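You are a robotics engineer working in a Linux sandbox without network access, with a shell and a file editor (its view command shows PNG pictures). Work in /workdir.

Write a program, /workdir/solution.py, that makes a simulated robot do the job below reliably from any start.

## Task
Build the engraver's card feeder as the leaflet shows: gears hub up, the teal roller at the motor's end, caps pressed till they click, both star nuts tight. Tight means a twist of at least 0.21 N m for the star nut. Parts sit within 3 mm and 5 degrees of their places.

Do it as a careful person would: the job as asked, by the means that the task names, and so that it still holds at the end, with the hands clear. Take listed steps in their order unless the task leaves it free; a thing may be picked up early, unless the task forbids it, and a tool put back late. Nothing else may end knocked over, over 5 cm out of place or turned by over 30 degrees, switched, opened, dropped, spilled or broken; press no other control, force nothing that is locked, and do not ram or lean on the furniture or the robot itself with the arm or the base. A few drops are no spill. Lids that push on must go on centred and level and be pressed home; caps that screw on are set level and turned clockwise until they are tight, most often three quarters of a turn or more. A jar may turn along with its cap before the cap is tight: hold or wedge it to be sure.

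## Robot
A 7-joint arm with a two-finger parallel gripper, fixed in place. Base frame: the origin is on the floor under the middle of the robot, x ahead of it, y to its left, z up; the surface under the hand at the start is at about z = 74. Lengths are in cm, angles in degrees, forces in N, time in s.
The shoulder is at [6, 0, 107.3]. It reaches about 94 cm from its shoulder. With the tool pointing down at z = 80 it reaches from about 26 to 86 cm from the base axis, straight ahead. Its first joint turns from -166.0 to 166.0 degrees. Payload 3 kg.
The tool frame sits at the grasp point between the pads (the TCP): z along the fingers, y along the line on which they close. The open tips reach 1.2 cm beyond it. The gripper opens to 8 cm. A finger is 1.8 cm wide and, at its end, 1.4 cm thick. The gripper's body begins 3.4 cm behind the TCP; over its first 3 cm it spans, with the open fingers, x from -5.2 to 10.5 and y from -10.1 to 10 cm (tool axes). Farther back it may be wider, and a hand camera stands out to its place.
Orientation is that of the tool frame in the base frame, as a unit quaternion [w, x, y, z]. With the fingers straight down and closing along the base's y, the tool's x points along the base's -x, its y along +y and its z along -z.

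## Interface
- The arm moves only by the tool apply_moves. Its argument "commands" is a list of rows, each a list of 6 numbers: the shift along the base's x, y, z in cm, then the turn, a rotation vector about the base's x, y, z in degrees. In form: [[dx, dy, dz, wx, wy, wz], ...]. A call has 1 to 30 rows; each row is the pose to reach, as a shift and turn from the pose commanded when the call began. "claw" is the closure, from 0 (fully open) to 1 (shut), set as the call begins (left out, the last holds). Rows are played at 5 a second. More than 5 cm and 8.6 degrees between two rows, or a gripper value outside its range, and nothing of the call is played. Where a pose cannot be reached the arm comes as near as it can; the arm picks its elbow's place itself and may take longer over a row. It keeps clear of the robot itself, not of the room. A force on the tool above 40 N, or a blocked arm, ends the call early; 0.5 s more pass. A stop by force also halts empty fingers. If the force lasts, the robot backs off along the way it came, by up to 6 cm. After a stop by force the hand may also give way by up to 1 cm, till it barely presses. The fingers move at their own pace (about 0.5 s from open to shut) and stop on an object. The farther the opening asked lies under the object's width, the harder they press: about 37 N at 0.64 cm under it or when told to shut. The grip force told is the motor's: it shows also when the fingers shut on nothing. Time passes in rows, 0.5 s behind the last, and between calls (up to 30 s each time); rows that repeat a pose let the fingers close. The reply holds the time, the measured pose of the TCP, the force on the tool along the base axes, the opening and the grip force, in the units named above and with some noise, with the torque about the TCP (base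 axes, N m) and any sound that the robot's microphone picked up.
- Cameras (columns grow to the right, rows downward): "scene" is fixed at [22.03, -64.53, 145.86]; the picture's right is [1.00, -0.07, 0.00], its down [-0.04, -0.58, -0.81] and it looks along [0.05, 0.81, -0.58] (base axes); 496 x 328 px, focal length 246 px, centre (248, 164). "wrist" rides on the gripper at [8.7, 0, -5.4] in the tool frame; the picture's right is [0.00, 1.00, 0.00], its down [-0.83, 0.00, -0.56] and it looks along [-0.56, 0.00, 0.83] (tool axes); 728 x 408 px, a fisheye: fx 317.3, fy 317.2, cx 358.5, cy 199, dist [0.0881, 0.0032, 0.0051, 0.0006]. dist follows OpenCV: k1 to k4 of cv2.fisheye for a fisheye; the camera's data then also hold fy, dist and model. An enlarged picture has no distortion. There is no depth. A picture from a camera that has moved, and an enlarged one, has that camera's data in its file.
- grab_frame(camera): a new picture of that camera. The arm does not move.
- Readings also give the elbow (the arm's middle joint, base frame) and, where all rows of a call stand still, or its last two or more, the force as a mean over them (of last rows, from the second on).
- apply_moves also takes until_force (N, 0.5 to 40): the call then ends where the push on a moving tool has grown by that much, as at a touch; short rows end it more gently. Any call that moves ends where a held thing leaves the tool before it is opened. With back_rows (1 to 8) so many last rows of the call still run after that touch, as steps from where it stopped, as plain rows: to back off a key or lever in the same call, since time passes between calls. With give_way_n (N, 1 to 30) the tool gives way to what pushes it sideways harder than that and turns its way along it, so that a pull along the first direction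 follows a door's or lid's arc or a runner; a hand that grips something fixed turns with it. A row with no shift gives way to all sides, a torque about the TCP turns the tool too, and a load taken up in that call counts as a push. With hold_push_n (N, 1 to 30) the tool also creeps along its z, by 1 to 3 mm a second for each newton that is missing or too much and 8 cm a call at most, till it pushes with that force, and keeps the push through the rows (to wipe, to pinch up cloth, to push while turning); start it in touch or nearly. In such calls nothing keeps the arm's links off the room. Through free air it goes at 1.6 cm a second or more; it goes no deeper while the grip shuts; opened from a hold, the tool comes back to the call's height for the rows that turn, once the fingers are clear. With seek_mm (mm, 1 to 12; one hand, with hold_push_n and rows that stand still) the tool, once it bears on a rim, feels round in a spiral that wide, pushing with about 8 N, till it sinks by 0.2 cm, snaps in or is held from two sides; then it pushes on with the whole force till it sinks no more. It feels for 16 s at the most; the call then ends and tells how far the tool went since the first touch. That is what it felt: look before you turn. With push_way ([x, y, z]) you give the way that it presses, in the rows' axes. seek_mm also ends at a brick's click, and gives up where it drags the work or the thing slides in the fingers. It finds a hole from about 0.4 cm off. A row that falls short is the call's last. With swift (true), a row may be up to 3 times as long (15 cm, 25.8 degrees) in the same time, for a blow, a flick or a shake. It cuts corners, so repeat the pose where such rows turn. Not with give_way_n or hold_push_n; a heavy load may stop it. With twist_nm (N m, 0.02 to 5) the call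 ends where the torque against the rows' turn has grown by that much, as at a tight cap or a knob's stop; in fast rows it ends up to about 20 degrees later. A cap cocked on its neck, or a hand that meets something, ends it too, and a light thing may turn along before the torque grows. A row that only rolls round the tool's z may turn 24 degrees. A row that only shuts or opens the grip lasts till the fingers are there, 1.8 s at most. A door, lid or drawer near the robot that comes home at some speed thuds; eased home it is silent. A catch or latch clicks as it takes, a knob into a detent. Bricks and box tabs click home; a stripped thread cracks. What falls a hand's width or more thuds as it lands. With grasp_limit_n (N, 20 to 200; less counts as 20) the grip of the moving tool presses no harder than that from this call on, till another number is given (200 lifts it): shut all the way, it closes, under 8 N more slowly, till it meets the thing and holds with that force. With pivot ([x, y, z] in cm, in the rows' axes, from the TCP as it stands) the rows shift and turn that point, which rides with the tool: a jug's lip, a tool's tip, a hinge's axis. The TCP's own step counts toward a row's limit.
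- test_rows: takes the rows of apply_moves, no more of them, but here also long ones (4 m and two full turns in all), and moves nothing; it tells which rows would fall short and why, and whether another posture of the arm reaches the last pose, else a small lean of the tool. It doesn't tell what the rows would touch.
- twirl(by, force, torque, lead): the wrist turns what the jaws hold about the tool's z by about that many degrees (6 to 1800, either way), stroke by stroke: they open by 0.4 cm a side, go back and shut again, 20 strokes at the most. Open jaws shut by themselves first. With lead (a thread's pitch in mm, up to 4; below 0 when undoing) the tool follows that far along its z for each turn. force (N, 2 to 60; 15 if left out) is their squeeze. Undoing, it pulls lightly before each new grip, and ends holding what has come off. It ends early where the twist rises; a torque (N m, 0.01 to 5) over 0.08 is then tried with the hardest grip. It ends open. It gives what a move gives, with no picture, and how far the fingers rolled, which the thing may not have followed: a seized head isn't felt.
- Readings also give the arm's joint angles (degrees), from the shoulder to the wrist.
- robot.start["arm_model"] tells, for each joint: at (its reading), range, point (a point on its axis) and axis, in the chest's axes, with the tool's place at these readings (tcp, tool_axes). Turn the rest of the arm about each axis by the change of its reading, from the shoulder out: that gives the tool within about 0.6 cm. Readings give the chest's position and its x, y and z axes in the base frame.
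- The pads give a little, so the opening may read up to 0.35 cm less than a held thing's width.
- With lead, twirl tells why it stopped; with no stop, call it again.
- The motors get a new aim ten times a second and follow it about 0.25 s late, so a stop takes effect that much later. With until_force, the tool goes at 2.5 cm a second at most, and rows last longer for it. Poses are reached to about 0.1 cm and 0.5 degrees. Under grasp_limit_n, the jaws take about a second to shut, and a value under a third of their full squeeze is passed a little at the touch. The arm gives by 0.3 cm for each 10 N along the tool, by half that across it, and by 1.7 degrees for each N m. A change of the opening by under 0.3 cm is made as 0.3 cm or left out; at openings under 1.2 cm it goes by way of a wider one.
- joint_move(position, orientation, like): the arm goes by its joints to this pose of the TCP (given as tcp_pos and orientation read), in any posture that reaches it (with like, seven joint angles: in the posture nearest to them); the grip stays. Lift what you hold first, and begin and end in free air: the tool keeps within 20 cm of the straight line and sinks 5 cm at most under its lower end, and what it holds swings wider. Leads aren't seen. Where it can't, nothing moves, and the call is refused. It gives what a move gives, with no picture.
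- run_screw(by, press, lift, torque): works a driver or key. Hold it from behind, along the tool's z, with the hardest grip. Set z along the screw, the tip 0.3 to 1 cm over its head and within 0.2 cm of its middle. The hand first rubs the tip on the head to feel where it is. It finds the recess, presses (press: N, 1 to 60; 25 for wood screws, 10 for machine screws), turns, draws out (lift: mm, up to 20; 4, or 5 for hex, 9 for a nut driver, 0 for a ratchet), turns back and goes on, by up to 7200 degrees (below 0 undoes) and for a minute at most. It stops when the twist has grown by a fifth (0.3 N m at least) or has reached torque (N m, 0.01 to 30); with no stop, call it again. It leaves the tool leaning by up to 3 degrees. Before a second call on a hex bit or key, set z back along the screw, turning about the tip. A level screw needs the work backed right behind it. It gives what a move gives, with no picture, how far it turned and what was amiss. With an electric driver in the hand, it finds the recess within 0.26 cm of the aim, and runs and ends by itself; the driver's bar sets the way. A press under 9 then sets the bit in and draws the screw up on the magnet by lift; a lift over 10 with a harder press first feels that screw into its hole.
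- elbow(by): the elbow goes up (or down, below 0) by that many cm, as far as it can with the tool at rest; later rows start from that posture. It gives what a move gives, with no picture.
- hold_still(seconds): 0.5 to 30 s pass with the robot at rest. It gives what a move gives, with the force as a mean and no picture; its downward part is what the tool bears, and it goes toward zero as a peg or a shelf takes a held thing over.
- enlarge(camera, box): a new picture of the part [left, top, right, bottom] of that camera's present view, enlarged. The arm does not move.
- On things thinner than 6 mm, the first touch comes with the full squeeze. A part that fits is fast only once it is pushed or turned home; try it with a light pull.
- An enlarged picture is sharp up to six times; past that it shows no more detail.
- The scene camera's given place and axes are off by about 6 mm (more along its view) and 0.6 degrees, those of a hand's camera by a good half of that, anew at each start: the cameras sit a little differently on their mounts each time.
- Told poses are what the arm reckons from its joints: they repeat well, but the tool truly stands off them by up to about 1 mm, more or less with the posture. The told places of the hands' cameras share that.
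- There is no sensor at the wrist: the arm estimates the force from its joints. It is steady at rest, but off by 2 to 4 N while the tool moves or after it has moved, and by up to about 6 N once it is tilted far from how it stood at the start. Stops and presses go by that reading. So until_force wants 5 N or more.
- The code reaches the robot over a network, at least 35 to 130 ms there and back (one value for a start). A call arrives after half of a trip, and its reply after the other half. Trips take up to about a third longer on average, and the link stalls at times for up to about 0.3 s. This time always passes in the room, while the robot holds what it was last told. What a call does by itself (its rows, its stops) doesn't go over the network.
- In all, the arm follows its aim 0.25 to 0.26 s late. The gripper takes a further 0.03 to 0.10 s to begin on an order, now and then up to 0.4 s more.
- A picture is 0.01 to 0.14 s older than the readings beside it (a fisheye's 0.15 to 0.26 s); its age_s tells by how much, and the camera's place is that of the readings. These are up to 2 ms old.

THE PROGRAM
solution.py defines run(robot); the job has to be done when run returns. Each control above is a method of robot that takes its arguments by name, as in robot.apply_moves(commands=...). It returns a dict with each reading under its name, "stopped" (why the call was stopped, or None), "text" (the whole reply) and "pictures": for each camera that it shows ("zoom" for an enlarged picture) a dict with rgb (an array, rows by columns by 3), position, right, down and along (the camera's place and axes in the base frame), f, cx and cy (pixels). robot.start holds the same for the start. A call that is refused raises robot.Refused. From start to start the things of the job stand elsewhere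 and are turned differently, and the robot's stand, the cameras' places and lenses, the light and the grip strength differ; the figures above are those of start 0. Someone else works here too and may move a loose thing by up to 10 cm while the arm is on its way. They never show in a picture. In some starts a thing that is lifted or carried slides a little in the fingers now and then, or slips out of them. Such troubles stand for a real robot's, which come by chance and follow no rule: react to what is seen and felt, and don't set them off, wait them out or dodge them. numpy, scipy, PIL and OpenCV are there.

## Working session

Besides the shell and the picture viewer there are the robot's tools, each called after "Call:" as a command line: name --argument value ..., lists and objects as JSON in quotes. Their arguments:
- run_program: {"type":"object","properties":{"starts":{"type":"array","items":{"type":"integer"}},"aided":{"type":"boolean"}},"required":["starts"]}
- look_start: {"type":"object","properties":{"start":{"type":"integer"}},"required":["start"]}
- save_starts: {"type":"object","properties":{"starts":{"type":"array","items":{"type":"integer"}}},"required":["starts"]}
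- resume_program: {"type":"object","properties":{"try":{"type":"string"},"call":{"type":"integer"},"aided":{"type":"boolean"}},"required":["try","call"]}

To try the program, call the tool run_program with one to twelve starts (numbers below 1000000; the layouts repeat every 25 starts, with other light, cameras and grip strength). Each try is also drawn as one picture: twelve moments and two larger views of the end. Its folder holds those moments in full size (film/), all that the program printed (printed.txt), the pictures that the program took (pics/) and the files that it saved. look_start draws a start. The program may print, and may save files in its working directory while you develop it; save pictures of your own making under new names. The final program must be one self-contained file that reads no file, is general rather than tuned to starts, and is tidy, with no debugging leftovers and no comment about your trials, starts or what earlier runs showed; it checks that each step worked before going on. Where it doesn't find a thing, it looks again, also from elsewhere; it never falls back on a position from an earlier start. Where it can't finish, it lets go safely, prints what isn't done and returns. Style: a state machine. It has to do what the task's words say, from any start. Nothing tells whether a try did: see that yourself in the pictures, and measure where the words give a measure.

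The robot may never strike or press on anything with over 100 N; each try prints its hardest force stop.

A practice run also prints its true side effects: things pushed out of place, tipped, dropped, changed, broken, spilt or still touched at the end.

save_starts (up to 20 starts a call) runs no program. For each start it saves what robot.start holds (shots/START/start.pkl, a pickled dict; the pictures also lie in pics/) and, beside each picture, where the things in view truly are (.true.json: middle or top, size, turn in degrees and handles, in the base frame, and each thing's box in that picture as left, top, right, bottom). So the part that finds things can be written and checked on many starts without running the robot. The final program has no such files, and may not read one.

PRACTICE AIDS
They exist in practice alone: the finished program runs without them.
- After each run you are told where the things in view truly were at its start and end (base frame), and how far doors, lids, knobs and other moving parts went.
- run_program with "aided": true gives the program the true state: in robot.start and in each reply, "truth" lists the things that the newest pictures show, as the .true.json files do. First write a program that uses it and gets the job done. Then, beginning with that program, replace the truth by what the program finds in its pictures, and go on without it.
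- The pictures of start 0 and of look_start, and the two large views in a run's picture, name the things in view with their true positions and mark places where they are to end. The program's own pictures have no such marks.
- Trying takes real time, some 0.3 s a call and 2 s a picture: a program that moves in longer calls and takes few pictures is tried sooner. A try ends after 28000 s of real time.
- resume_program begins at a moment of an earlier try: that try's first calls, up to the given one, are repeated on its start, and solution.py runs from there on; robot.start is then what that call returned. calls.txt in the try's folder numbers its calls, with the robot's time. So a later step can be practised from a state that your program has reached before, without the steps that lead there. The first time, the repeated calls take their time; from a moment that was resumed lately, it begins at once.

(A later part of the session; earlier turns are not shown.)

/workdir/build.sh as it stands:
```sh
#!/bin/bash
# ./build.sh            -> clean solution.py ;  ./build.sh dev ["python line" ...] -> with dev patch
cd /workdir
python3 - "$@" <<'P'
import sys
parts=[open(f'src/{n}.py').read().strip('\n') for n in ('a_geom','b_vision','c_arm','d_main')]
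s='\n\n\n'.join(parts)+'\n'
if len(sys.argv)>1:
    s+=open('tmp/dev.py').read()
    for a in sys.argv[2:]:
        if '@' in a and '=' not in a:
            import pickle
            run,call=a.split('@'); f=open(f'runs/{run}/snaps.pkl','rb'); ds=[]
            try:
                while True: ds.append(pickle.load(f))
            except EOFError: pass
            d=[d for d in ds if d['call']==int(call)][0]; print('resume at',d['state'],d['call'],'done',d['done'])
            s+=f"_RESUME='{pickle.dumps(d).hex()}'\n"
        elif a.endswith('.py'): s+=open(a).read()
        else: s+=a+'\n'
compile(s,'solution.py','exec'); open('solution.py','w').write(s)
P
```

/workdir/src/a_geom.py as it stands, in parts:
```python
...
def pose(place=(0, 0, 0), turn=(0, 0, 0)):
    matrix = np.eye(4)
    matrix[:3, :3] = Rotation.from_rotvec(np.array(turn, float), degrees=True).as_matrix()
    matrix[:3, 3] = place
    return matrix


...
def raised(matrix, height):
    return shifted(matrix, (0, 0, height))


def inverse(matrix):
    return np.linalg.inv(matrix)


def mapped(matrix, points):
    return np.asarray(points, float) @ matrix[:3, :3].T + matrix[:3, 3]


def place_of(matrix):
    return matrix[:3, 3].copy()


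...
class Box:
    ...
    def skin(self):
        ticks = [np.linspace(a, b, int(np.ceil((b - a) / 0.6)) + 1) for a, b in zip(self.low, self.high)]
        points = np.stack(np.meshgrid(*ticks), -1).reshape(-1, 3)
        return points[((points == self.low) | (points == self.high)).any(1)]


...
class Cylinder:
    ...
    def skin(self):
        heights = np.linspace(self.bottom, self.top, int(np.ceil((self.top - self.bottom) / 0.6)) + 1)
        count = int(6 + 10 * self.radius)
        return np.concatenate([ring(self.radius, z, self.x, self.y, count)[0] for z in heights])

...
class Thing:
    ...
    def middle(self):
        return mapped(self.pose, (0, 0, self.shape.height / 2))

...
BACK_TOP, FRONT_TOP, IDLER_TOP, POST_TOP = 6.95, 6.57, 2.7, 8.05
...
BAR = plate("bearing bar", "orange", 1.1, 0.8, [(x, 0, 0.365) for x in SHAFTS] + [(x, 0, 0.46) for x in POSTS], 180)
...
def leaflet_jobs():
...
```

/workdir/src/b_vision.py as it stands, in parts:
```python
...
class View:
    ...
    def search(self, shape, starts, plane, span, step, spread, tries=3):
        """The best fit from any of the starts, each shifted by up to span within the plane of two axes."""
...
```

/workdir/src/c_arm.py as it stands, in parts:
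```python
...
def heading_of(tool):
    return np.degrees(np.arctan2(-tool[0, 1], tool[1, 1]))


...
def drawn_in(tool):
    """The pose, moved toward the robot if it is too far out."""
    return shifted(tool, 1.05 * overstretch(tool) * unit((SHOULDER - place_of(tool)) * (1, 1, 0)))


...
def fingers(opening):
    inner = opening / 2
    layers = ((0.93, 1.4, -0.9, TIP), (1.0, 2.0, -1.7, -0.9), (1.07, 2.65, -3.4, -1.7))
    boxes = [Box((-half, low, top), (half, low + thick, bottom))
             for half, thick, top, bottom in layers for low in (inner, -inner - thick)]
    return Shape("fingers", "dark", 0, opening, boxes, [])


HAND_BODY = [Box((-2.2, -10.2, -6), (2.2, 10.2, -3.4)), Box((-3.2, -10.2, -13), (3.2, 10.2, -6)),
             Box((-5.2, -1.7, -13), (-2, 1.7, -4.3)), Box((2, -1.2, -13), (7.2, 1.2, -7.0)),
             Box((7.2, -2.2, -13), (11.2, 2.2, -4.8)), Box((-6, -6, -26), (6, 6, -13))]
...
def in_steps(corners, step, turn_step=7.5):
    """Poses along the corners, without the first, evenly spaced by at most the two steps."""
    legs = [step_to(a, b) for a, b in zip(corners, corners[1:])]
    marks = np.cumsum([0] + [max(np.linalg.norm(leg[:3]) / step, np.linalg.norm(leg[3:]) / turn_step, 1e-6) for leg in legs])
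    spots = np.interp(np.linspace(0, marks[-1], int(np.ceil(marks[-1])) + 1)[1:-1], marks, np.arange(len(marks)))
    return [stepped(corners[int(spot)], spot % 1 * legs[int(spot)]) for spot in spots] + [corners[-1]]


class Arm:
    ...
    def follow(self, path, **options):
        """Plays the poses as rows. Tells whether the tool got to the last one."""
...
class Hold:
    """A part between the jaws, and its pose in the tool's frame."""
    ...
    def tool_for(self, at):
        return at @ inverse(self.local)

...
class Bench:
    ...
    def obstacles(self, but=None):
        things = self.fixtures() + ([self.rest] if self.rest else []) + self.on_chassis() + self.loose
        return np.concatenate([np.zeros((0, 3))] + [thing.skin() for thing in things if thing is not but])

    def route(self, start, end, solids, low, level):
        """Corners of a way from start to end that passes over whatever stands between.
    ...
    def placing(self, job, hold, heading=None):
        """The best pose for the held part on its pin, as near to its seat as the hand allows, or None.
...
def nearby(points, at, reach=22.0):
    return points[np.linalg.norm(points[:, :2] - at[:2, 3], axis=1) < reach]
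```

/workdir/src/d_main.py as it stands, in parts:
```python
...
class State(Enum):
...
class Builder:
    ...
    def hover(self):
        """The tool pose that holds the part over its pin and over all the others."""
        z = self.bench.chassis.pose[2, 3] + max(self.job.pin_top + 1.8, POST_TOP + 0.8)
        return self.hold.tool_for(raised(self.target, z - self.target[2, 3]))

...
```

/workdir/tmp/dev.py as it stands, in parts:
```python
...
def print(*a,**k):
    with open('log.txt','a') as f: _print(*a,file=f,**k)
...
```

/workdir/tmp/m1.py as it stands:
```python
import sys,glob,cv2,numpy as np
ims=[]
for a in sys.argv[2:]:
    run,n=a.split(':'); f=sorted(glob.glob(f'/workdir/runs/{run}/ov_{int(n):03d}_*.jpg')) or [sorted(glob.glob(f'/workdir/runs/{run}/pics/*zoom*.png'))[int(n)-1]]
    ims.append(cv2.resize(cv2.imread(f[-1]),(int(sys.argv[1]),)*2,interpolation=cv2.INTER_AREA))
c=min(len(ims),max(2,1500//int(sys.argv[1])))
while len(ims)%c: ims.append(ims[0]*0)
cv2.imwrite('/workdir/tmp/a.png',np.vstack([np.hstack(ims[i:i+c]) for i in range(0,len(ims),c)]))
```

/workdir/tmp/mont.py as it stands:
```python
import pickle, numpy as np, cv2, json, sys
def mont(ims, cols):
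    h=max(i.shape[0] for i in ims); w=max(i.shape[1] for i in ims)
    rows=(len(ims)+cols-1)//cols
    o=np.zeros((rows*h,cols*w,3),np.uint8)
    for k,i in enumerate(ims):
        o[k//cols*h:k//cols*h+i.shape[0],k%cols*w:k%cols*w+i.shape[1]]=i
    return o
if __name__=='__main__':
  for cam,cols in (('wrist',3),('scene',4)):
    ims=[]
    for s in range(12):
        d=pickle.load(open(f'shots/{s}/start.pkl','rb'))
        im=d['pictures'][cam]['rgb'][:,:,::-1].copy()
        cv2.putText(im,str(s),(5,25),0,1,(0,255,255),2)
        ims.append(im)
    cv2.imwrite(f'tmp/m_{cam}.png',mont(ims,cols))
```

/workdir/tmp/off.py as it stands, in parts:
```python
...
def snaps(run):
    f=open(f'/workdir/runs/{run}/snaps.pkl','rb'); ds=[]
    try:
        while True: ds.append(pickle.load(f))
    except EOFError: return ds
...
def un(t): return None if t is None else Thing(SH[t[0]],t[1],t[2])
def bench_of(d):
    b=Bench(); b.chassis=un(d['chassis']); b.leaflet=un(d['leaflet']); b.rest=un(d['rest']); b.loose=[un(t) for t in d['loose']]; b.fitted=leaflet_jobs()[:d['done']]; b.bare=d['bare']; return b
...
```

View /workdir/runs/033_start119/film.png

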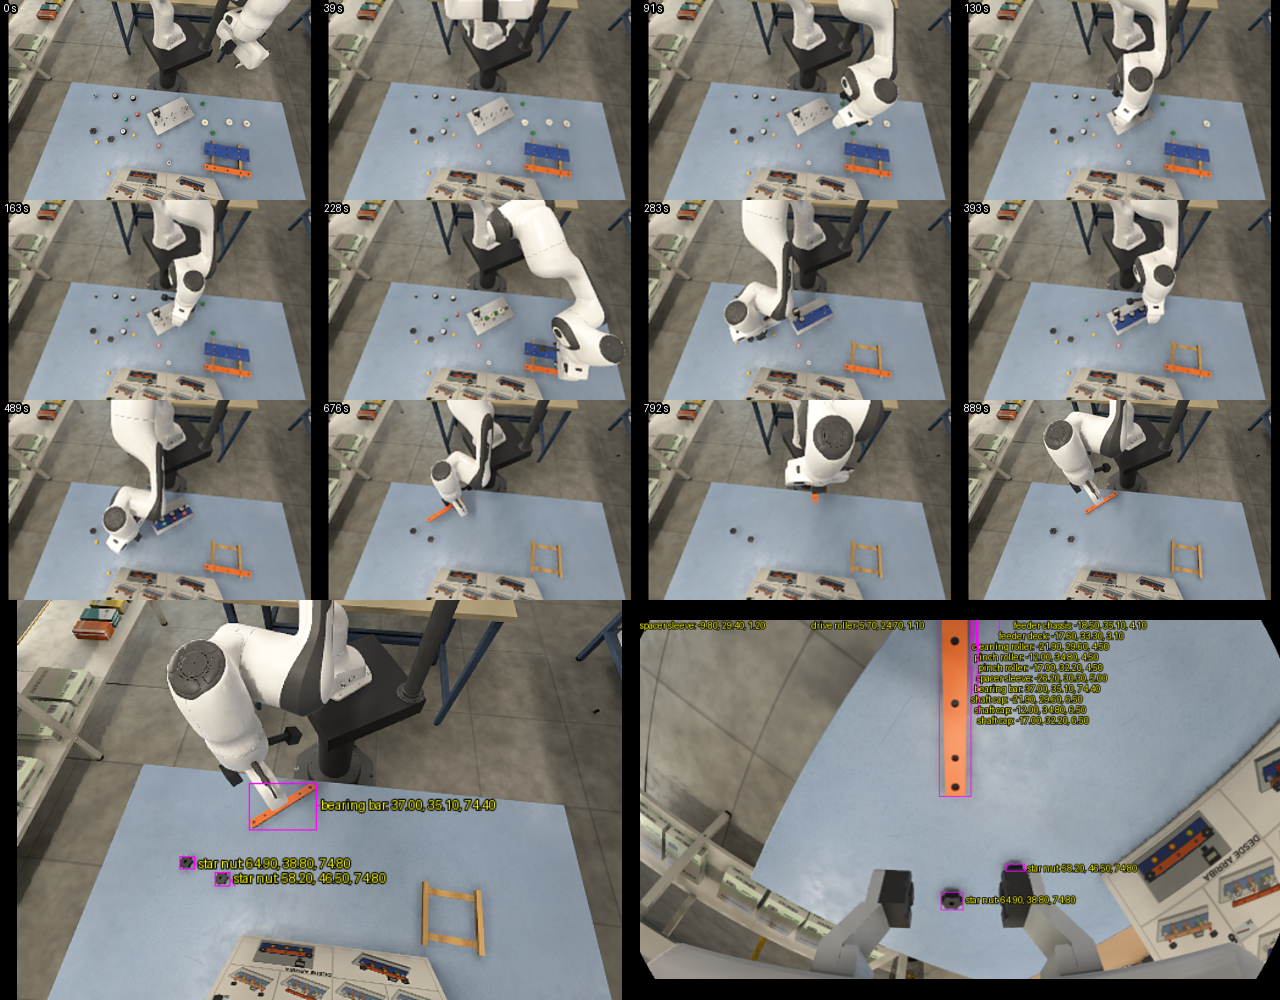

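```bash
cd /workdir && awk '/^CHOOSE bearing bar/{c++} c>=1' runs/033_start119/log.txt | cut -c1-210 | head -48; ls runs/033_start119/ | grep -v "^ov_"; ls runs/033_start119/film; sed -n 424,432p runs/033_start119/calls.txt | cut -c1-300
```

```text
CHOOSE bearing bar c419
LOCATE  c419
  c420 t596 apply 7 {'claw': 0.0} -> [17.79, 80.76, 92.98] F[-0.7, -0.8, 0.6] w8.0 g0.1 q3 7 q7 -57  
   v91 small 
   v91 plate bearing bar 1.00 [15.62 82.54 75.14] yaw 144.7 lean 0.3
GRASP  c422
  c423 t601 apply 4 {'claw': np.float64(0.55)} -> [17.76, 80.81, 79.11] F[-1.3, -0.4, 0.0] w3.65 g0.2 q3 7 q7 -56  
  c424 t603 apply 4 {'until_force': 12} -> [17.81, 80.85, 76.06] F[-0.6, -0.1, -0.6] w3.65 g0.0 q3 7 q7 -56  
  c425 t604 apply 1 {'claw': 1.0} -> [17.8, 80.86, 76.06] F[-0.5, 0.3, -0.6] w2.19 g33.8 q3 7 q7 -56  
  c426 t604 apply 2 {} -> [17.89, 80.8, 79.07] F[0.4, 0.3, -1.1] w2.19 g34.0 q3 7 q7 -56  
CARRY  c426
SET_DOWN  c426
  c427 t608 apply 15 {} -> [2.07, 56.45, 78.5] F[-1.3, 0.8, -0.7] w2.19 g34.1 q3 4 q7 -17  
  c428 t610 apply 8 {'until_force': 6} -> [2.15, 56.54, 75.5] F[-0.9, 0.3, 0.4] w2.19 g33.8 q3 3 q7 -17  
  c429 t611 apply 1 {'claw': 0.55} -> [2.15, 56.53, 75.52] F[-0.4, 0.0, 0.7] w3.59 g0.0 q3 3 q7 -17  
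  c430 t612 apply 2 {} -> [2.18, 56.49, 79.47] F[-0.4, 0.2, -0.6] w3.59 g0.0 q3 4 q7 -17  
SEARCH  c430
  c431 t613 apply 2 {} -> [2.19, 56.46, 84.94] F[-0.3, -0.1, 0.1] w3.59 g0.0 q3 6 q7 -18  
  c432 t615 apply 4 {'claw': 0.0} -> [1.55, 52.73, 98.35] F[-0.5, 0.3, -0.4] w7.96 g0.0 q3 6 q7 1  
   v92 small 
   v92 plate bearing bar 1.00 [1.16 59.09 73.84] yaw 112.9 lean 0.3
CHOOSE bearing bar c434
LOCATE  c434
  c435 t620 apply 3 {'claw': 0.0} -> [2.24, 56.59, 92.48] F[-0.7, -1.1, 0.2] w7.96 g0.2 q3 4 q7 -18  
   v93 small 
   v93 plate bearing bar 1.00 [1.15 59.10 73.78] yaw 113.0 lean 0.2
GRASP  c437
  c438 t624 apply 4 {'claw': np.float64(0.55)} -> [2.22, 56.53, 78.38] F[-0.7, 0.6, 0.2] w3.57 g0.2 q3 4 q7 -16  
  c439 t626 apply 4 {'until_force': 12} -> [2.27, 56.57, 75.39] F[-0.2, 0.1, -0.4] w3.57 g0.0 q3 3 q7 -16  
  c440 t627 apply 1 {'claw': 1.0} -> [2.29, 56.56, 75.39] F[-0.1, 0.2, -0.5] w2.11 g33.8 q3 3 q7 -16  
  c441 t628 apply 2 {} -> [2.23, 56.53, 78.42] F[-1.0, 0.2, -0.7] w2.11 g34.0 q3 3 q7 -16  
CARRY  c441
  c442 t632 apply 17 {} -> [29.04, 42.38, 88.35] F[-0.9, -0.4, -1.0] w2.11 g33.9 q3 13 q7 -118  
ALIGN  c442
   v94 fit chassis 0.89 [26.18 48.60 73.87] yaw -178.7 lean 0.3 moved [-0.071  0.015 -0.13 ][ 0.26  0.02 -0.2 ]
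   v95 held bearing bar 0.48 [26.79 42.27 86.77] yaw -178.5 lean 4.8 local [-2.324 -0.006  1.569] exp [-2.783e+00  1.000e-03  1.611e+00]
CARRY  c445
  c446 t634 apply 1 {} -> [29.08, 42.35, 88.37] F[-1.3, 0.0, -1.2] w2.11 g34.2 q3 13 q7 -118  
ALIGN  c446
   v96 fit chassis 0.91 [26.08 48.62 73.86] yaw -178.5 lean 0.3 moved [ 0.098 -0.024 -0.137][ 0.23 -0.12  0.23]
   v97 held bearing bar 0.50 [26.11 42.27 86.39] yaw -178.6 lean 0.3 local [-2.961 -0.007  1.994] exp [-2.783e+00  1.000e-03  1.611e+00]
SET_DOWN  c449
  c450 t641 apply 21 {} -> [31.58, 30.68, 78.66] F[0.1, -0.2, -0.4] w2.11 g34.3 q3 -12 q7 10  
  c451 t643 apply 8 {'until_force': 6} -> [31.57, 30.64, 75.8] F[-0.9, 1.5, 0.0] w2.11 g34.1 q3 -6 q7 6  
  c452 t644 apply 1 {'claw': 0.55} -> [31.58, 30.62, 75.68] F[-0.8, 1.2, 0.0] w3.61 g0.0 q3 -6 q7 7  
  c453 t645 apply 2 {} -> [31.59, 30.66, 79.72] F[-1.2, 0.5, -0.6] w3.61 g0.0 q3 -14 q7 11  
SEARCH  c453
  c454 t646 apply 2 {} -> [31.57, 30.67, 84.98] F[-0.9, 0.0, -1.0] w3.61 g0.1 q3 -20 q7 20  
calls.txt
film
film.png
log.txt
pics
printed.txt
snaps.pkl
solution.py
00_0s.png
01_39s.png
02_91s.png
03_130s.png
04_163s.png
05_228s.png
06_283s.png
07_393s.png
08_489s.png
09_676s.png
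10_792s.png
11_889s.png
424 602.6 s apply_moves
425 603.5 s apply_moves
426 604.5 s apply_moves
427 608.2 s apply_moves
428 610.4 s apply_moves
429 611.4 s apply_moves
430 612.3 s apply_moves
431 613.3 s apply_moves
432 614.7 s apply_moves
```

```bash
cd /workdir && awk '/^CHOOSE bearing bar/{c++} c>=1' runs/033_start119/log.txt | cut -c1-190 | sed -n 49,84p; python3 tmp/m1.py 375 033_start119:{94,95,97,98,99,100,101,102}
```

```text
  c455 t648 apply 4 {'claw': 0.0} -> [29.87, 27.07, 98.3] F[-0.4, -0.9, 0.2] w8.0 g0.1 q3 -23 q7 7  
   v98 small 
   v98 plate bearing bar 1.00 [34.03 32.00 73.91] yaw 29.3 lean 0.1
CHOOSE bearing bar c457
LOCATE  c457
  c458 t652 apply 3 {'claw': 0.0} -> [36.42, 33.4, 92.44] F[-1.6, 0.0, 0.4] w8.0 g0.1 q3 -23 q7 19  
   v99 small 
   v99 plate bearing bar 1.00 [34.07 31.99 73.80] yaw 29.2 lean 0.0
GRASP  c460
  c461 t656 apply 4 {'claw': np.float64(0.55)} -> [36.47, 33.41, 78.38] F[0.0, 0.1, 0.5] w3.65 g0.0 q3 -15 q7 3  
  c462 t658 apply 4 {'until_force': 12} -> [36.49, 33.41, 75.33] F[-0.1, -0.1, -0.8] w3.65 g0.1 q3 -11 q7 1  
  c463 t659 apply 1 {'claw': 1.0} -> [36.49, 33.39, 75.35] F[-0.1, -0.2, 0.0] w2.15 g34.4 q3 -11 q7 1  
  c464 t660 apply 2 {} -> [36.5, 33.39, 78.38] F[-0.8, 1.0, -1.0] w2.15 g33.9 q3 -15 q7 4  
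CARRY  c464
  c465 t665 apply 22 {} -> [23.52, 42.24, 88.31] F[-0.4, -0.5, -1.6] w2.15 g34.0 q3 18 q7 -112  {'heard': 'thud, thud, thud, thud'}
ALIGN  c465
   v100 fit chassis 0.04 [26.02 48.62 73.99] yaw -179.2 lean 0.0 moved [ 0.062 -0.003 -0.006][ 0.    0.01 -0.75]
   v100 flat chassis 0.06 [24.77 47.47 74.01] yaw -175.4 lean 0.0
   v101 held bearing bar 0.39 [26.14 42.34 86.68] yaw -177.7 lean 0.6 local [ 2.611 -0.047  1.65 ] exp [ 2.794 -0.     1.546]
CARRY  c468
  c469 t668 apply 1 {} -> [23.53, 42.23, 88.33] F[-1.0, -0.2, -0.7] w2.15 g33.9 q3 18 q7 -112  
ALIGN  c469
   v102 fit chassis 0.01 [26.09 48.61 73.99] yaw -178.8 lean 0.0 moved [-0.008  0.008 -0.009][ 0.01  0.   -0.33]
   v102 flat chassis 0.06 [24.63 47.59 74.00] yaw -174.8 lean 0.0
   v103 held bearing bar 0.40 [25.90 42.33 86.66] yaw -177.7 lean 0.6 local [ 2.377 -0.043  1.663] exp [ 2.794 -0.     1.546]
SET_DOWN  c472
  c473 t675 apply 22 {} -> [37.79, 36.63, 78.6] F[-0.4, 0.2, -1.1] w2.15 g34.6 q3 -14 q7 6  
  c474 t676 apply 3 {} -> [39.82, 35.34, 78.58] F[-0.5, 0.1, -0.5] w2.15 g34.1 q3 -18 q7 22  
  c475 t678 apply 8 {'until_force': 6} -> [39.82, 35.45, 75.64] F[0.6, 0.5, -0.7] w2.15 g33.8 q3 -14 q7 20  
  c476 t679 apply 1 {'claw': 0.55} -> [39.82, 35.45, 75.64] F[0.8, 0.4, -0.3] w3.65 g0.1 q3 -14 q7 20  
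  c477 t680 apply 2 {} -> [39.73, 35.37, 79.6] F[-1.3, 0.1, -0.1] w3.65 g0.1 q3 -18 q7 23  
SEARCH  c477
  c478 t681 apply 2 {} -> [39.78, 35.45, 85.0] F[-1.0, -0.2, -0.2] w3.65 g0.1 q3 -25 q7 28  
  c479 t683 apply 6 {'claw': 0.0} -> [32.87, 30.2, 98.27] F[-0.2, -0.2, 0.0] w8.0 g0.1 q3 -25 q7 5  
   v104 small star nu 0.86
   v104 plate bearing bar 1.00 [46.24 36.47 73.90] yaw 9.1 lean 0.1
```

View /workdir/tmp/a.png

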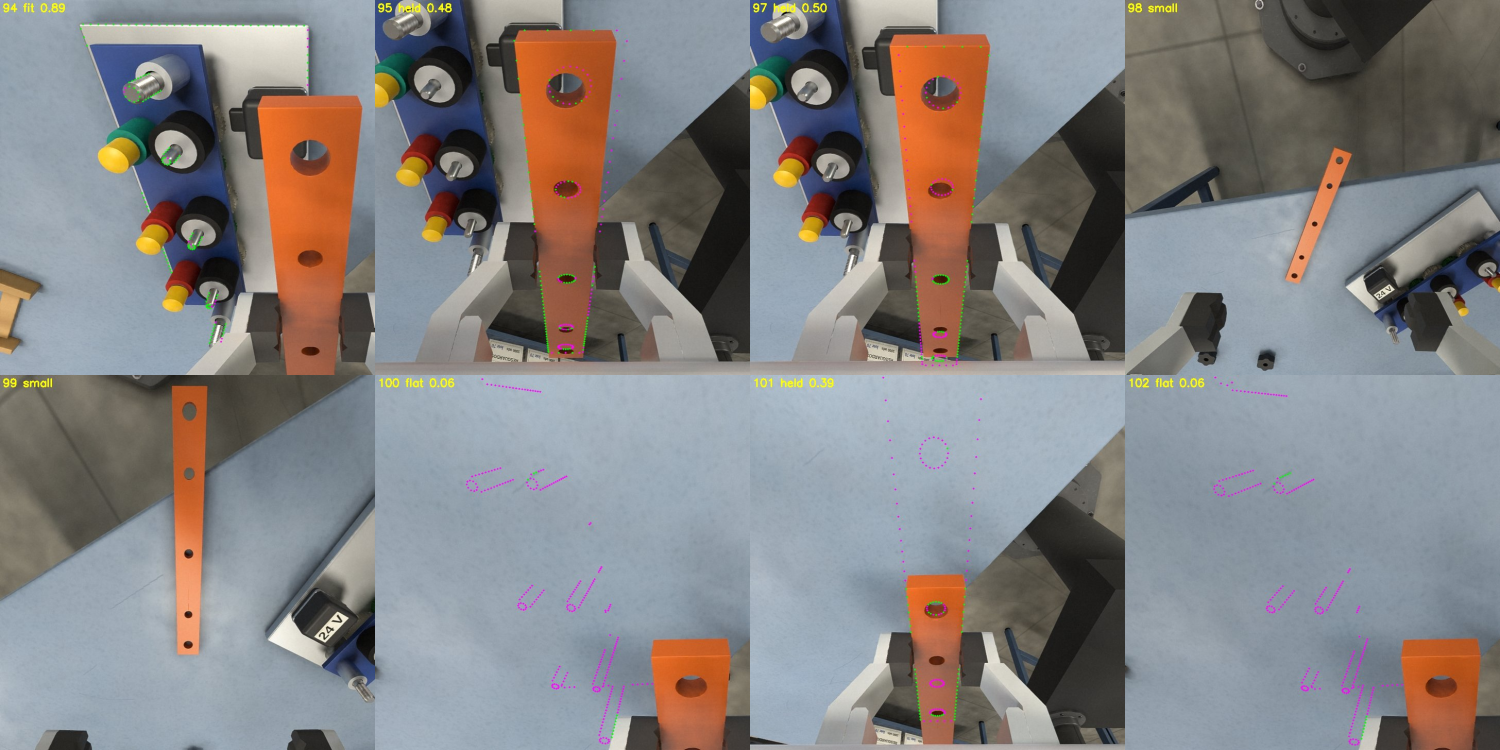

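```bash
cd /workdir/tmp && grep "^mount" ../runs/033_start*/log.txt | cut -c9-130; cat > t19.py <<'P'
from off import *
d=[d for d in snaps('033_start119') if d['call']==464][0]; b=bench_of(d); job=leaflet_jobs()[d['done']]
hold=Hold(BAR,d['hold']); target=b.placing(job,hold)
z=b.chassis.pose[2,3]+POST_TOP+1.8; tool=raised(hold.tool_for(raised(target,z-target[2,3]))@pose((0,7,0)),3)
solids=fingers(2.1).solids+HAND_BODY+hold.solids(); print(hold.solids())
c=b.route(d['aim'],tool,solids,True,False); pts=b.obstacles()
for name,ps in (('corner',c),('row',in_steps(c,2.2))):
  for p in ps:
    e=mapped(inverse(b.chassis.pose)@p@hold.local,[(-10.2,0,0),(10.2,0,0)]); sk=Thing(BAR,p@hold.local).skin()
    dist=np.linalg.norm(sk[:,None]-nearby(pts,p)[None],axis=2).min()
    if name=='row': print(name,np.round(place_of(p),1),round(heading_of(p)),np.round(e,1).tolist(),round(dist,2))
P
python3 t19.py
```

```text
033_start100/log.txt:mount [-0.218  0.258  0.411] [-0.209  0.043  0.127] chassis [42.37 33.71 74.07] yaw -137.8 lean 0.1 l
033_start101/log.txt:mount [ 0.003 -0.081 -0.299] [-0.208 -0.087 -0.056] chassis [47.71 39.94 74.28] yaw -154.9 lean 0.1 l
033_start105/log.txt:mount [0.153 0.249 0.487] [0.038 0.037 0.294] chassis [46.85 34.01 74.02] yaw -144.5 lean 0.1 leaflet
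033_start108/log.txt:mount [-0.181  0.189 -0.285] [0.129 0.126 0.149] chassis [46.73 53.29 74.01] yaw -132.0 lean 0.1 leaf
033_start112/log.txt:mount [0.128 0.05  0.662] [-0.087  0.001 -0.054] chassis [64.05 -14.46 74.07] yaw 60.7 lean 0.3 leafl
033_start115/log.txt:mount [ 0.236  0.101 -0.637] [0.05  0.084 0.231] chassis [50.43 38.45 74.00] yaw -150.2 lean 0.1 leaf
033_start116/log.txt:mount [-0.166  0.185 -0.188] [ 0.15  -0.218 -0.022] chassis [47.46 40.73 74.04] yaw -106.7 lean 0.1 l
033_start118/log.txt:mount [-0.263  0.12  -0.032] [0.039 0.136 0.353] chassis [30.89 48.76 74.08] yaw -116.3 lean 0.1 leaf
033_start119/log.txt:mount [-0.097 -0.017 -0.812] [-0.507  0.097 -0.011] chassis [26.08 48.60 73.91] yaw -178.4 lean 0.3 l
033_start120/log.txt:mount [0.305 0.155 0.35 ] [ 0.041 -0.117  0.158] chassis [42.03 52.60 74.08] yaw 69.4 lean 0.2 leafle
033_start122/log.txt:mount [-0.296 -0.088 -0.348] [-0.469  0.248  0.359] chassis [35.87 53.72 74.10] yaw -75.9 lean 0.2 le
033_start124/log.txt:mount [-0.001  0.573 -0.021] [ 0.193 -0.185 -0.034] chassis [52.78 43.03 74.05] yaw -177.0 lean 0.2 l
[Box(low=(np.float64(-7.406229691340146), np.float64(-1.1000054520715767), np.float64(0.743789153576776)), high=(np.float64(12.993938625344269), np.float64(1.1000054520715767), np.float64(1.5481226118110012)))]
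row [36.  33.9 78.4] 36 [[1.2, 22.4, 2.9], [-15.6, 10.8, 2.9]] 5.62
row [35.4 34.4 78.4] 43 [[0.7, 23.1, 2.9], [-14.5, 9.5, 2.9]] 4.17
row [34.9 34.9 78.4] 51 [[0.1, 23.8, 2.9], [-13.3, 8.4, 2.9]] 2.75
row [34.3 35.4 78.8] 58 [[-0.6, 24.3, 3.3], [-12.0, 7.3, 3.3]] 2.21
row [33.8 35.8 80.5] 64 [[-1.4, 24.6, 5.0], [-10.8, 6.5, 5.1]] 1.93
row [33.2 36.3 80.5] 71 [[-2.3, 24.7, 5.1], [-9.4, 5.6, 5.1]] 0.66
row [32.6 36.7 80.5] 78 [[-3.3, 24.7, 5.1], [-7.9, 4.9, 5.1]] 0.58
row [32.  37.2 80.5] 86 [[-4.3, 24.5, 5.1], [-6.4, 4.2, 5.1]] 0.58
row [31.4 37.6 80.5] 93 [[-5.4, 24.1, 5.1], [-4.9, 3.7, 5.1]] 0.59
row [30.8 38.1 80.5] 100 [[-6.4, 23.5, 5.1], [-3.4, 3.4, 5.1]] 0.56
row [30.2 38.5 80.5] 107 [[-7.4, 22.8, 5.1], [-1.8, 3.1, 5.1]] 0.6
row [29.6 38.9 80.5] 114 [[-8.3, 21.8, 5.1], [-0.4, 3.0, 5.1]] 1.25
row [29.  39.3 80.2] 122 [[-9.1, 20.6, 4.7], [1.1, 3.0, 4.8]] 1.68
row [28.3 39.7 80.2] 129 [[-9.9, 19.3, 4.7], [2.5, 3.1, 4.8]] 2.09
row [27.7 40.1 80.2] 136 [[-10.5, 17.9, 4.7], [3.8, 3.3, 4.8]] 2.21
row [27.  40.5 80.2] 143 [[-10.9, 16.3, 4.7], [5.1, 3.6, 4.8]] 2.19
row [26.4 40.8 80.2] 150 [[-11.2, 14.5, 4.8], [6.3, 4.0, 4.8]] 2.3
row [25.8 41.1 81.4] 157 [[-11.3, 12.8, 6.0], [7.3, 4.4, 6.0]] 2.47
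row [25.2 41.4 83.5] 163 [[-11.2, 11.3, 8.0], [8.1, 4.9, 8.0]] 3.77
row [24.7 41.7 85.5] 169 [[-11.1, 9.7, 10.0], [8.9, 5.3, 10.0]] 4.97
row [24.1 42.  87.5] 175 [[-10.7, 8.2, 12.1], [9.5, 5.8, 12.1]] 6.41
row [23.5 42.3 88.3] -178 [[-10.2, 6.3, 12.9], [10.2, 6.3, 12.9]] 7.33
```

```bash
cd /workdir && cat > tmp/x8.py <<'P'

def _HOOK(b):
    arm,bench=b.arm,b.bench
    b.target=bench.placing(b.job,b.hold); tool=raised(b.hover()@pose((0,7,0)),3)
    path=in_steps(bench.route(arm.aim,drawn_in(tool),fingers(round(arm.opening,1)).solids+HAND_BODY+b.hold.solids(),True,False),2.2)
    for k in range(0,12,3):
        arm.follow(path[k:k+3]); r=arm.robot.grab_frame(camera='wrist')
        cv2.imwrite(f'w{k:02d}.jpg',r['pictures']['wrist']['rgb'][:,:,::-1])
        print('##',k,[(t['name'],t['centre'],t['yaw'],t['foot_top_z']) for t in r['truth'] if t['name'] in('bearing bar','feeder chassis')])
    return State.FINISH
_STOP=0
P
./build.sh dev 033_start119@464 tmp/x8.py
```

```text
resume at CARRY 464 done 17
```

Call:
resume_program --try "033_start119" --call 464 --aided true

```text
start 119: the program ran to its end; ended at 665 s after 8 calls; force stops 0; side effects: cf bar is still touched; picture: runs/034_start119/film.png
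truly, at the start (base frame, cm): feeder chassis middle [26.1, 48.6, 78.1], turned -178.0 degrees; feeder deck middle [11.1, 76.2, 75.7], turned -35.0 degrees; bearing bar middle [15.6, 82.5, 75.8], turned -35.0 degrees; drive gear middle [12.2, 59.8, 74.6], turned -30.0 degrees; drive roller middle [51.3, 45.8, 75.1], turned -32.0 degrees; cleaning roller middle [48.1, 40.3, 75.1], turned -25.0 degrees; drive gear middle [0.8, 65.2, 74.6], turned 116.0 degrees; drive roller middle [40.1, 31.0, 75.1], turned -66.0 degrees; pinch roller middle [41.8, 40.7, 75.1], turned -78.0 degrees; drive gear middle [-6.7, 69.7, 74.6], turned 36.0 degrees; drive roller middle [48.5, 25.5, 75.1], turned 2.0 degrees; pinch roller middle [38.5, 59.6, 75.1], turned 145.0 degrees; idler gear middle [7.3, 50.5, 74.6], turned -55.0 degrees; idler gear middle [11.3, 66.1, 74.6], turned 30.0 degrees; spacer sleeve middle [58.5, 20.6, 75.2], turned 88.0 degrees; shaft cap middle [47.1, 49.8, 74.7], turned 61.0 degrees
truly, at the end (base frame, cm): feeder chassis middle [19.4, 49.4, 78.1], turned -168.0 degrees; feeder deck middle [19.0, 51.3, 77.2], turned -168.0 degrees; bearing bar middle [29.9, 45.6, 79.6], turned -89.0 degrees; drive roller middle [19.3, 50.0, 78.6], turned -5.0 degrees; drive gear middle [19.3, 50.1, 76.0], turned 112.0 degrees; drive roller middle [24.8, 51.2, 78.6], turned -3.0 degrees; pinch roller middle [13.3, 51.5, 78.6], turned -70.0 degrees; drive gear middle [13.8, 48.9, 76.0], turned 37.0 degrees; drive roller middle [13.8, 48.9, 78.6], turned 73.0 degrees; pinch roller middle [18.8, 52.6, 78.6], turned 152.0 degrees; idler gear middle [22.0, 50.6, 76.0], turned -9.0 degrees; spacer sleeve middle [28.0, 51.9, 78.7], turned 113.0 degrees; spacer sleeve middle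 [10.5, 48.2, 78.7], turned -168.0 degrees; star nut middle [58.2, 46.5, 74.8], turned 97.0 degrees; star nut middle [64.9, 38.8, 74.8], turned -146.0 degrees; leaflet middle [45.5, 79.8, 87.3], turned -32.0 degrees
```

```bash
cd /workdir && cut -c1-250 runs/034_start119/log.txt; python3 -c "
import cv2,numpy as np
i=[cv2.imread(f'runs/034_start119/w{k:02d}.jpg') for k in (0,3,6,9)]
cv2.imwrite('tmp/a.png',np.vstack([np.hstack(i[:2]),np.hstack(i[2:])]))"
```

```text
  c465 t661 apply 3 {} -> [34.88, 34.89, 78.36] F[-0.4, 0.3, -1.7] w2.15 g34.0 q3 -11 q7 -10  
## 0 [('feeder chassis', [26.1, 48.6, 78.1], -178.0, [74.0, 82.1]), ('bearing bar', [39.1, 40.0, 77.4], -130.0, [77.0, 77.8])]
  c467 t662 apply 3 {} -> [33.23, 36.25, 80.59] F[-0.8, -0.2, -0.5] w2.15 g33.9 q3 -8 q7 -23  
## 3 [('feeder chassis', [26.1, 48.6, 78.1], -178.0, [74.0, 82.1]), ('bearing bar', [35.4, 42.5, 79.6], -109.0, [79.2, 80.1])]
  c469 t664 apply 3 {} -> [31.85, 37.47, 80.55] F[8.5, -4.4, -0.5] w2.91 g34.0 q3 -4 q7 -37  
## 6 [('feeder chassis', [25.8, 48.9, 78.1], -176.0, [74.0, 82.1]), ('bearing bar', [34.1, 43.7, 79.6], -110.0, [79.1, 80.0])]
  c471 t665 apply 3 {} -> [29.98, 38.99, 80.61] F[7.0, -0.9, -0.5] w2.94 g33.5 q3 -1 q7 -54  
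## 9 [('feeder chassis', [19.4, 49.4, 78.1], -168.0, [74.0, 82.1]), ('bearing bar', [29.9, 45.6, 79.6], -89.0, [79.1, 80.1])]
## END done 17 calls 472 real 50 grip 34.0 
```

View /workdir/tmp/a.png

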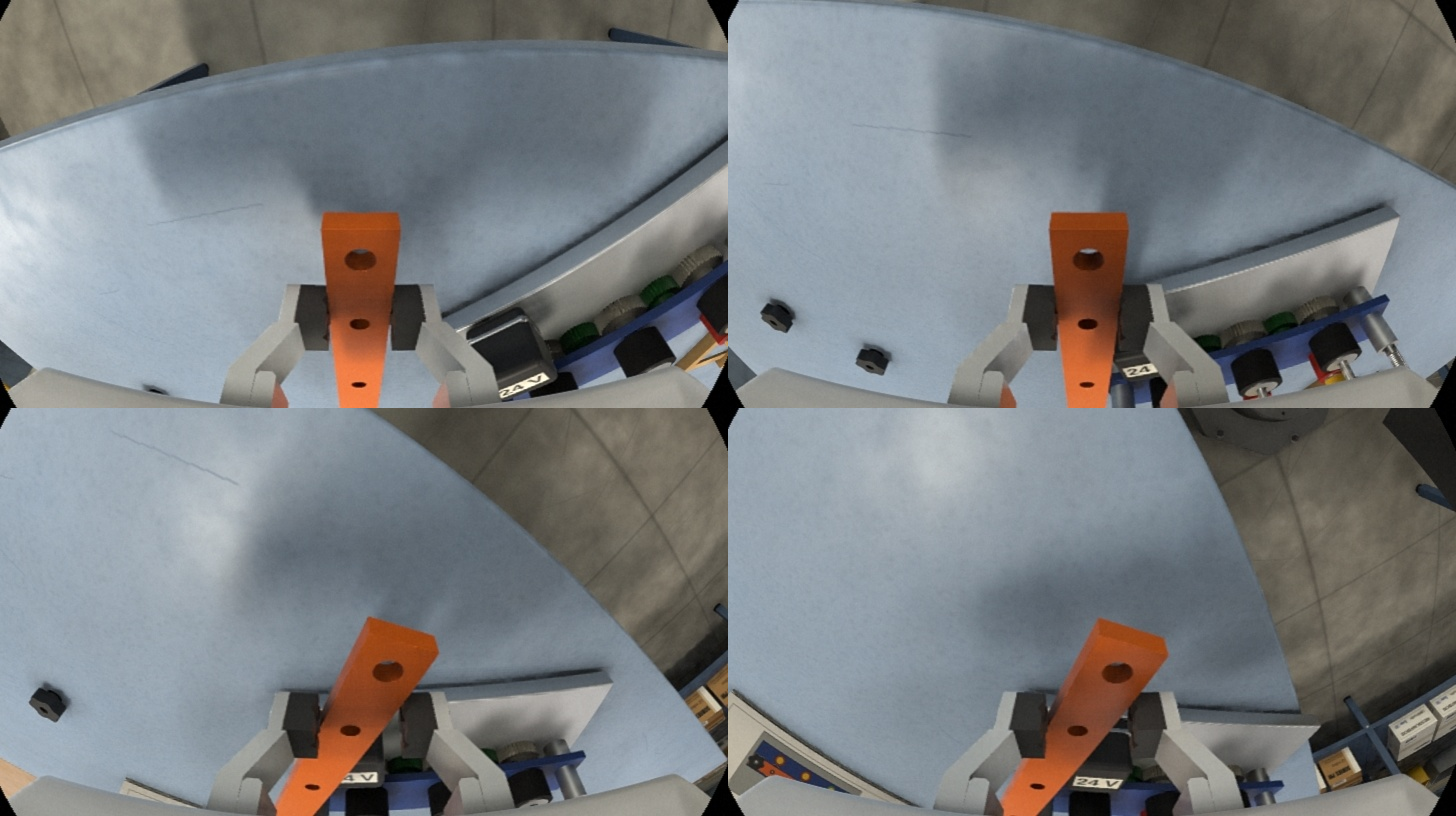

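```bash
cd /workdir; grep -v "^  c" runs/033_start101/log.txt | grep "flat\|fit \|pin \|held\|^PRE" | cut -c1-170 | head -22; echo; awk '/^SEARCH  c391/{c++} c>=1' runs/033_start122/log.txt | cut -c1-190 | head -32;  grep -B8 "^SEARCH  c391" runs/033_start122/log.txt | cut -c1-190
```

```text
   v7 flat chassis 0.97 [47.67 40.30 74.05] yaw -154.9 lean 0.2
   v14 flat chassis 0.94 [47.87 39.98 73.99] yaw -155.0 lean 0.1
   v15 flat chassis 0.95 [47.55 39.91 74.05] yaw -154.9 lean 0.7
   v16 flat chassis 0.94 [47.66 40.02 73.98] yaw -154.9 lean 0.3
   v17 flat chassis 0.90 [47.67 39.89 73.95] yaw -154.9 lean 0.3
   v19 fit chassis 0.93 [47.75 39.91 74.18] yaw -154.8 lean 0.1 moved [-0.021  0.049  0.184][0.13 0.02 0.09]
   v20 held drive gear 0.90 [52.58 42.87 83.21] yaw 154.9 lean 0.1 local [ 0.104 -0.024  1.471] exp [3.600e-02 1.000e-03 1.552e+00]
   v21 pin drive gear 0.87 [52.53 42.92 75.53] yaw -154.8 lean 0.2 moved [-0.007 -0.012  0.048][0.02 0.08 0.  ]
   v23 fit chassis 0.90 [47.76 39.86 74.24] yaw -155.0 lean 0.2 moved [0.016 0.046 0.241][ 0.07  0.14 -0.13]
   v24 held drive gear 0.90 [47.50 40.45 83.11] yaw 85.4 lean 0.2 local [ 0.087 -0.019  1.455] exp [ 0.035 -0.002  1.508]
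   v25 pin drive gear 0.85 [47.49 40.48 75.59] yaw -154.9 lean 0.4 moved [-0.019 -0.     0.049][0.26 0.02 0.  ]
   v27 fit chassis 0.77 [47.77 39.91 73.96] yaw -155.0 lean 0.0 moved [-0.03  -0.037 -0.043][ 0.02  0.02 -0.09]
   v28 held drive gear 0.90 [42.39 38.06 83.17] yaw 75.0 lean 0.6 local [-0.031 -0.03   1.421] exp [-4.000e-02 -1.000e-03  1.489e+00]
   v29 pin drive gear 0.88 [42.43 38.14 75.56] yaw -155.0 lean 0.3 moved [-0.011  0.031  0.305][-0.03  0.26  0.  ]
PRESS  c99
   v30 pin drive gear 0.75 [42.44 38.15 75.58] yaw -155.0 lean 0.1 moved [-0.03   0.019  0.33 ][-0.09  0.05  0.  ]
PRESS  c107
   v31 pin drive gear 0.86 [42.42 38.11 75.56] yaw -155.0 lean 0.2 moved [0.012 0.051 0.301][ 0.04  0.12 -0.  ]
PRESS  c117
   v32 pin drive gear 0.86 [42.41 38.12 75.54] yaw -155.0 lean 0.3 moved [0.012 0.036 0.283][-0.11  0.29 -0.  ]
PRESS  c125
   v33 pin drive gear 0.86 [42.42 38.10 75.55] yaw -155.0 lean 0.5 moved [0.013 0.062 0.296][-0.03  0.48  0.  ]

SEARCH  c391
  c392 t579 apply 1 {} -> [73.91, 49.39, 84.9] F[-0.3, -1.6, -0.5] w0.0 g33.2 q3 23 q7 82  
  c393 t584 apply 20 {'claw': 0.0} -> [66.33, 43.88, 98.21] F[0.3, -1.6, 0.1] w7.99 g0.0 q3 20 q7 5  
   v85 small star nu 0.96, cap 0.88 TIPPED 87
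CHOOSE cap at the far end c395
LOCATE  c395
  c396 t592 apply 22 {'claw': 0.0} -> [75.44, 38.87, 83.8] F[-1.6, -1.6, 1.9] w7.99 g0.0 q3 37 q7 -148  
  c397 t594 apply 6 {'claw': 0.0} -> [82.38, 42.93, 83.82] F[-1.6, -1.8, 0.8] w7.99 g0.0 q3 13 q7 -112  
   v86 small cap 1.01 TIPPED 90
GRASP  c399
  c400 t598 apply 2 {'claw': np.float64(0.57)} -> [82.42, 42.92, 78.78] F[-0.9, -1.2, 1.1] w3.43 g0.0 q3 12 q7 -113  
  c401 t600 apply 4 {'until_force': 12} -> [82.46, 42.92, 75.82] F[-1.0, -1.3, 0.6] w3.43 g0.0 q3 12 q7 -115  
  c402 t601 apply 1 {'claw': 1.0} -> [82.45, 42.93, 75.82] F[-1.3, -1.3, 0.5] w0.0 g32.7 q3 12 q7 -115  
  c403 t602 apply 1 {'claw': 0.57} -> [82.45, 42.92, 75.81] F[-1.3, -1.2, 0.5] w3.4 g0.0 q3 12 q7 -115  
  c404 t603 apply 1 {} -> [82.51, 42.87, 78.71] F[-0.9, -1.1, 0.9] w3.4 g0.0 q3 12 q7 -114  
LOCATE  c404
  c405 t604 apply 2 {'claw': 0.0} -> [82.43, 42.95, 83.79] F[-1.7, -0.4, 0.6] w7.99 g0.2 q3 12 q7 -114  
   v87 small cap 0.66 TIPPED 90
LOCATE  c407
CHOOSE cap at the far end c407
SEARCH  c407
  c408 t608 apply 1 {} -> [82.42, 42.95, 84.91] F[-1.7, -0.4, -0.2] w7.99 g0.2 q3 13 q7 -114  
  c409 t614 apply 22 {'claw': 0.0} -> [48.78, 54.93, 93.17] F[1.4, -1.0, 2.0] w7.99 g0.0 q3 29 q7 -9  
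  c410 t616 apply 11 {'claw': 0.0} -> [29.62, 53.47, 98.28] F[-0.4, -1.6, 0.9] w7.99 g0.1 q3 28 q7 63  
   v88 small 
CHOOSE cap at the far end c412
SEARCH  c412
  c413 t621 apply 4 {} -> [29.61, 53.46, 108.03] F[-0.3, -1.6, 0.4] w7.99 g0.1 q3 28 q7 62  
  c414 t626 apply 16 {'claw': 0.0} -> [-16.67, 44.53, 118.03] F[-1.2, 0.1, 0.5] w7.99 g0.1 q3 -1 q7 -0  
  c418 t630 apply 6 {'claw': 0.0} -> [8.6, 49.99, 118.06] F[-1.8, -1.8, 0.5] w7.99 g0.0 q3 -16 q7 3  
  c422 t633 apply 6 {'claw': 0.0} -> [33.15, 41.95, 118.03] F[-0.3, -0.2, 0.9] w7.99 g0.1 q3 -33 q7 6  
  c426 t637 joint 0 {'position': [33.07, 42.0, 118.02], 'orientation': [-0.004, -0.479, 0.878, -0.001], 'like': [57.19725591596635, -13.4, 0.0, 114.7, 0.0, 78.7, -0.006835061645290352]} -> [
   v84 small cap 1.00
GRASP  c386
  c387 t572 apply 2 {'claw': np.float64(0.65)} -> [73.86, 49.4, 78.85] F[-0.6, -2.6, -0.9] w2.77 g0.1 q3 23 q7 112  
  c388 t574 apply 4 {'until_force': 12} -> [73.93, 49.38, 75.76] F[-0.4, -1.7, 1.0] w2.77 g0.0 q3 23 q7 111  
  c389 t574 apply 1 {'claw': 1.0} -> [73.92, 49.39, 75.77] F[-0.4, -1.7, 1.1] w1.29 g44.0 q3 23 q7 111  
  c390 t576 apply 2 {} -> [73.86, 49.43, 78.8] F[0.7, -1.5, -2.8] w1.29 g44.3 q3 23 q7 112  
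CARRY  c390
  c391 t578 apply 22 {} -> [73.93, 49.38, 84.45] F[-0.4, -2.0, 0.7] w0.0 g34.5 q3 23 q7 82 stopped in row 8: the held thing left the tool; the commanded pose is  
SEARCH  c391
```

```bash
cd /workdir/tmp && cat > t20.py <<'P'
import re,glob,numpy as np,sys
for f in sorted(glob.glob(f'/workdir/runs/{sys.argv[1]}_start*/log.txt')):
    z=None; E=[]; C=[]; X=[]; Y=[]; Pn=[]
    for l in open(f):
        m=re.search(r"\{'claw': 1.0\} -> \[.*?, .*?, (.*?)\]",l)
        if m: z=float(m[1])
        m=re.search(r"held (drive gear|idler gear|drive roller|red roller|teal roller|spacer sleeve|cap|star nut) .* local \[(.*?)\] exp \[(.*?)\]",l)
        if m:
            v=np.array(m[2].split(),float); e=np.array(m[3].split(),float); E.append(z-v[2]-74); X.append(v[0]-e[0]); Y.append(v[1])
        m=re.search(r"fit chassis (0\.[6-9].) \[.* .* (\S*)\] yaw",l)
        if m: C.append(float(m[2])-74)
        m=re.search(r"^mount (\[.*?\]) .* chassis \[\S* \S* (\S*)\]",l)
        if m: cal=float(m[2])-74; mt=m[1]
    print(f[-20:-8],mt,'far',round(cal,2),'hover',np.round(np.percentile(C,[0,50,100]),2),'held z',np.round(np.percentile(E,[25,50,75]),2),'x',round(np.median(X),2),'y',round(np.median(Y),2))
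P
python3 t20.py 033; cd ..; grep -A3 "small.*cap.*TIPPED" runs/033_start122/log.txt | grep small | cut -c1-100 | head; python3 - <<'P'
import sys; sys.path.insert(0,'/workdir/tmp')
from off import *
for d in snaps('033_start122'):
    if d['call']>390: print(d['call'],d['state'],[(np.round(un(t).middle(),1).tolist(),round(t[2],2)) for t in d['loose'] if t[0]=='cap'])
P
```

```text
033_start100 [-0.218  0.258  0.411] far 0.07 hover [0.04 0.07 0.11] held z [0.   0.02 0.04] x 0.01 y 0.02
033_start101 [ 0.003 -0.081 -0.299] far 0.28 hover [-0.04  0.18  0.24] held z [0.16 0.17 0.19] x 0.05 y -0.02
033_start105 [0.153 0.249 0.487] far 0.02 hover [-0.09 -0.02  0.02] held z [-0.1  -0.09 -0.08] x -0.01 y 0.02
033_start108 [-0.181  0.189 -0.285] far 0.01 hover [-0.04  0.01  0.05] held z [-0.09 -0.07 -0.04] x 0.01 y -0.01
033_start112 [0.128 0.05  0.662] far 0.07 hover [0.03 0.07 0.11] held z [-0.02 -0.01  0.  ] x -0.0 y 0.02
033_start115 [ 0.236  0.101 -0.637] far 0.0 hover [-0.04 -0.01  0.03] held z [-0.09 -0.08 -0.06] x -0.02 y 0.01
033_start116 [-0.166  0.185 -0.188] far 0.04 hover [-0.05 -0.02  0.04] held z [-0.09 -0.08 -0.05] x 0.02 y 0.02
033_start118 [-0.263  0.12  -0.032] far 0.08 hover [0.03 0.06 0.09] held z [-0.03 -0.02 -0.01] x 0.01 y 0.01
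033_start119 [-0.097 -0.017 -0.812] far -0.09 hover [-0.16 -0.13 -0.1 ] held z [-0.27 -0.24 -0.21] x 0.0 y -0.02
033_start120 [0.305 0.155 0.35 ] far 0.08 hover [0.05 0.08 0.1 ] held z [-0.02 -0.01  0.02] x -0.01 y -0.0
033_start122 [-0.296 -0.088 -0.348] far 0.1 hover [0.05 0.09 0.13] held z [0.02 0.03 0.03] x 0.03 y -0.0
033_start124 [-0.001  0.573 -0.021] far 0.05 hover [0.01 0.07 0.13] held z [-0.02  0.    0.02] x -0.01 y 0.0
   v85 small star nu 0.96, cap 0.88 TIPPED 87
   v86 small cap 1.01 TIPPED 90
   v87 small cap 0.66 TIPPED 90
   v96 small star nu 1.00, cap 0.92 TIPPED 88, star nu 0.91
   v97 small 
   v98 small 
   v99 small 
   v106 small cap 1.01 TIPPED 88, star nu 0.99, star nu 0.89
   v107 small star nu 0.99, cap 0.91 TIPPED 87, star nu 0.89
   v108 small star nu 0.99
391 SEARCH []
395 CHOOSE [([83.8, 43.2, 74.7], 0.88)]
395 LOCATE [([83.8, 43.2, 74.7], 0.88)]
399 GRASP [([83.7, 43.1, 74.7], 1.01)]
404 LOCATE [([83.7, 43.1, 74.7], 1.01)]
407 LOCATE [([87.9, 43.4, 74.8], 0.66)]
407 CHOOSE [([87.9, 43.4, 74.8], 0.66)]
407 SEARCH [([87.9, 43.4, 74.8], 0.66)]
412 CHOOSE [([87.9, 43.4, 74.8], 0.66)]
412 SEARCH [([87.9, 43.4, 74.8], 0.66)]
438 CHOOSE [([88.1, 43.4, 74.7], 0.93)]
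438 SEARCH [([88.1, 43.4, 74.7], 0.93)]
442 CHOOSE [([88.1, 43.4, 74.7], 0.93)]
442 SEARCH [([88.1, 43.4, 74.7], 0.93)]
470 CHOOSE [([88.3, 43.4, 74.7], 1.01)]
470 SEARCH [([88.3, 43.4, 74.7], 1.01)]
474 CHOOSE [([88.3, 43.4, 74.7], 1.01)]
474 SEARCH [([88.3, 43.4, 74.7], 1.01)]
500 CHOOSE [([88.4, 43.5, 74.7], 0.98)]
500 SEARCH [([88.4, 43.5, 74.7], 0.98)]
505 CHOOSE [([88.4, 43.5, 74.7], 0.98)]
505 SEARCH [([88.4, 43.5, 74.7], 0.98)]
532 CHOOSE [([88.2, 43.5, 74.7], 0.95)]
532 SEARCH [([88.2, 43.5, 74.7], 0.95)]
536 CHOOSE [([88.2, 43.5, 74.7], 0.95)]
536 SEARCH [([88.2, 43.5, 74.7], 0.95)]
564 CHOOSE [([88.2, 43.4, 74.7], 0.99)]
564 SEARCH [([88.2, 43.4, 74.7], 0.99)]
568 CHOOSE [([88.2, 43.4, 74.7], 0.99)]
568 SEARCH [([88.2, 43.4, 74.7], 0.99)]
595 CHOOSE [([88.4, 43.5, 74.7], 0.98)]
595 SEARCH [([88.4, 43.5, 74.7], 0.98)]
```

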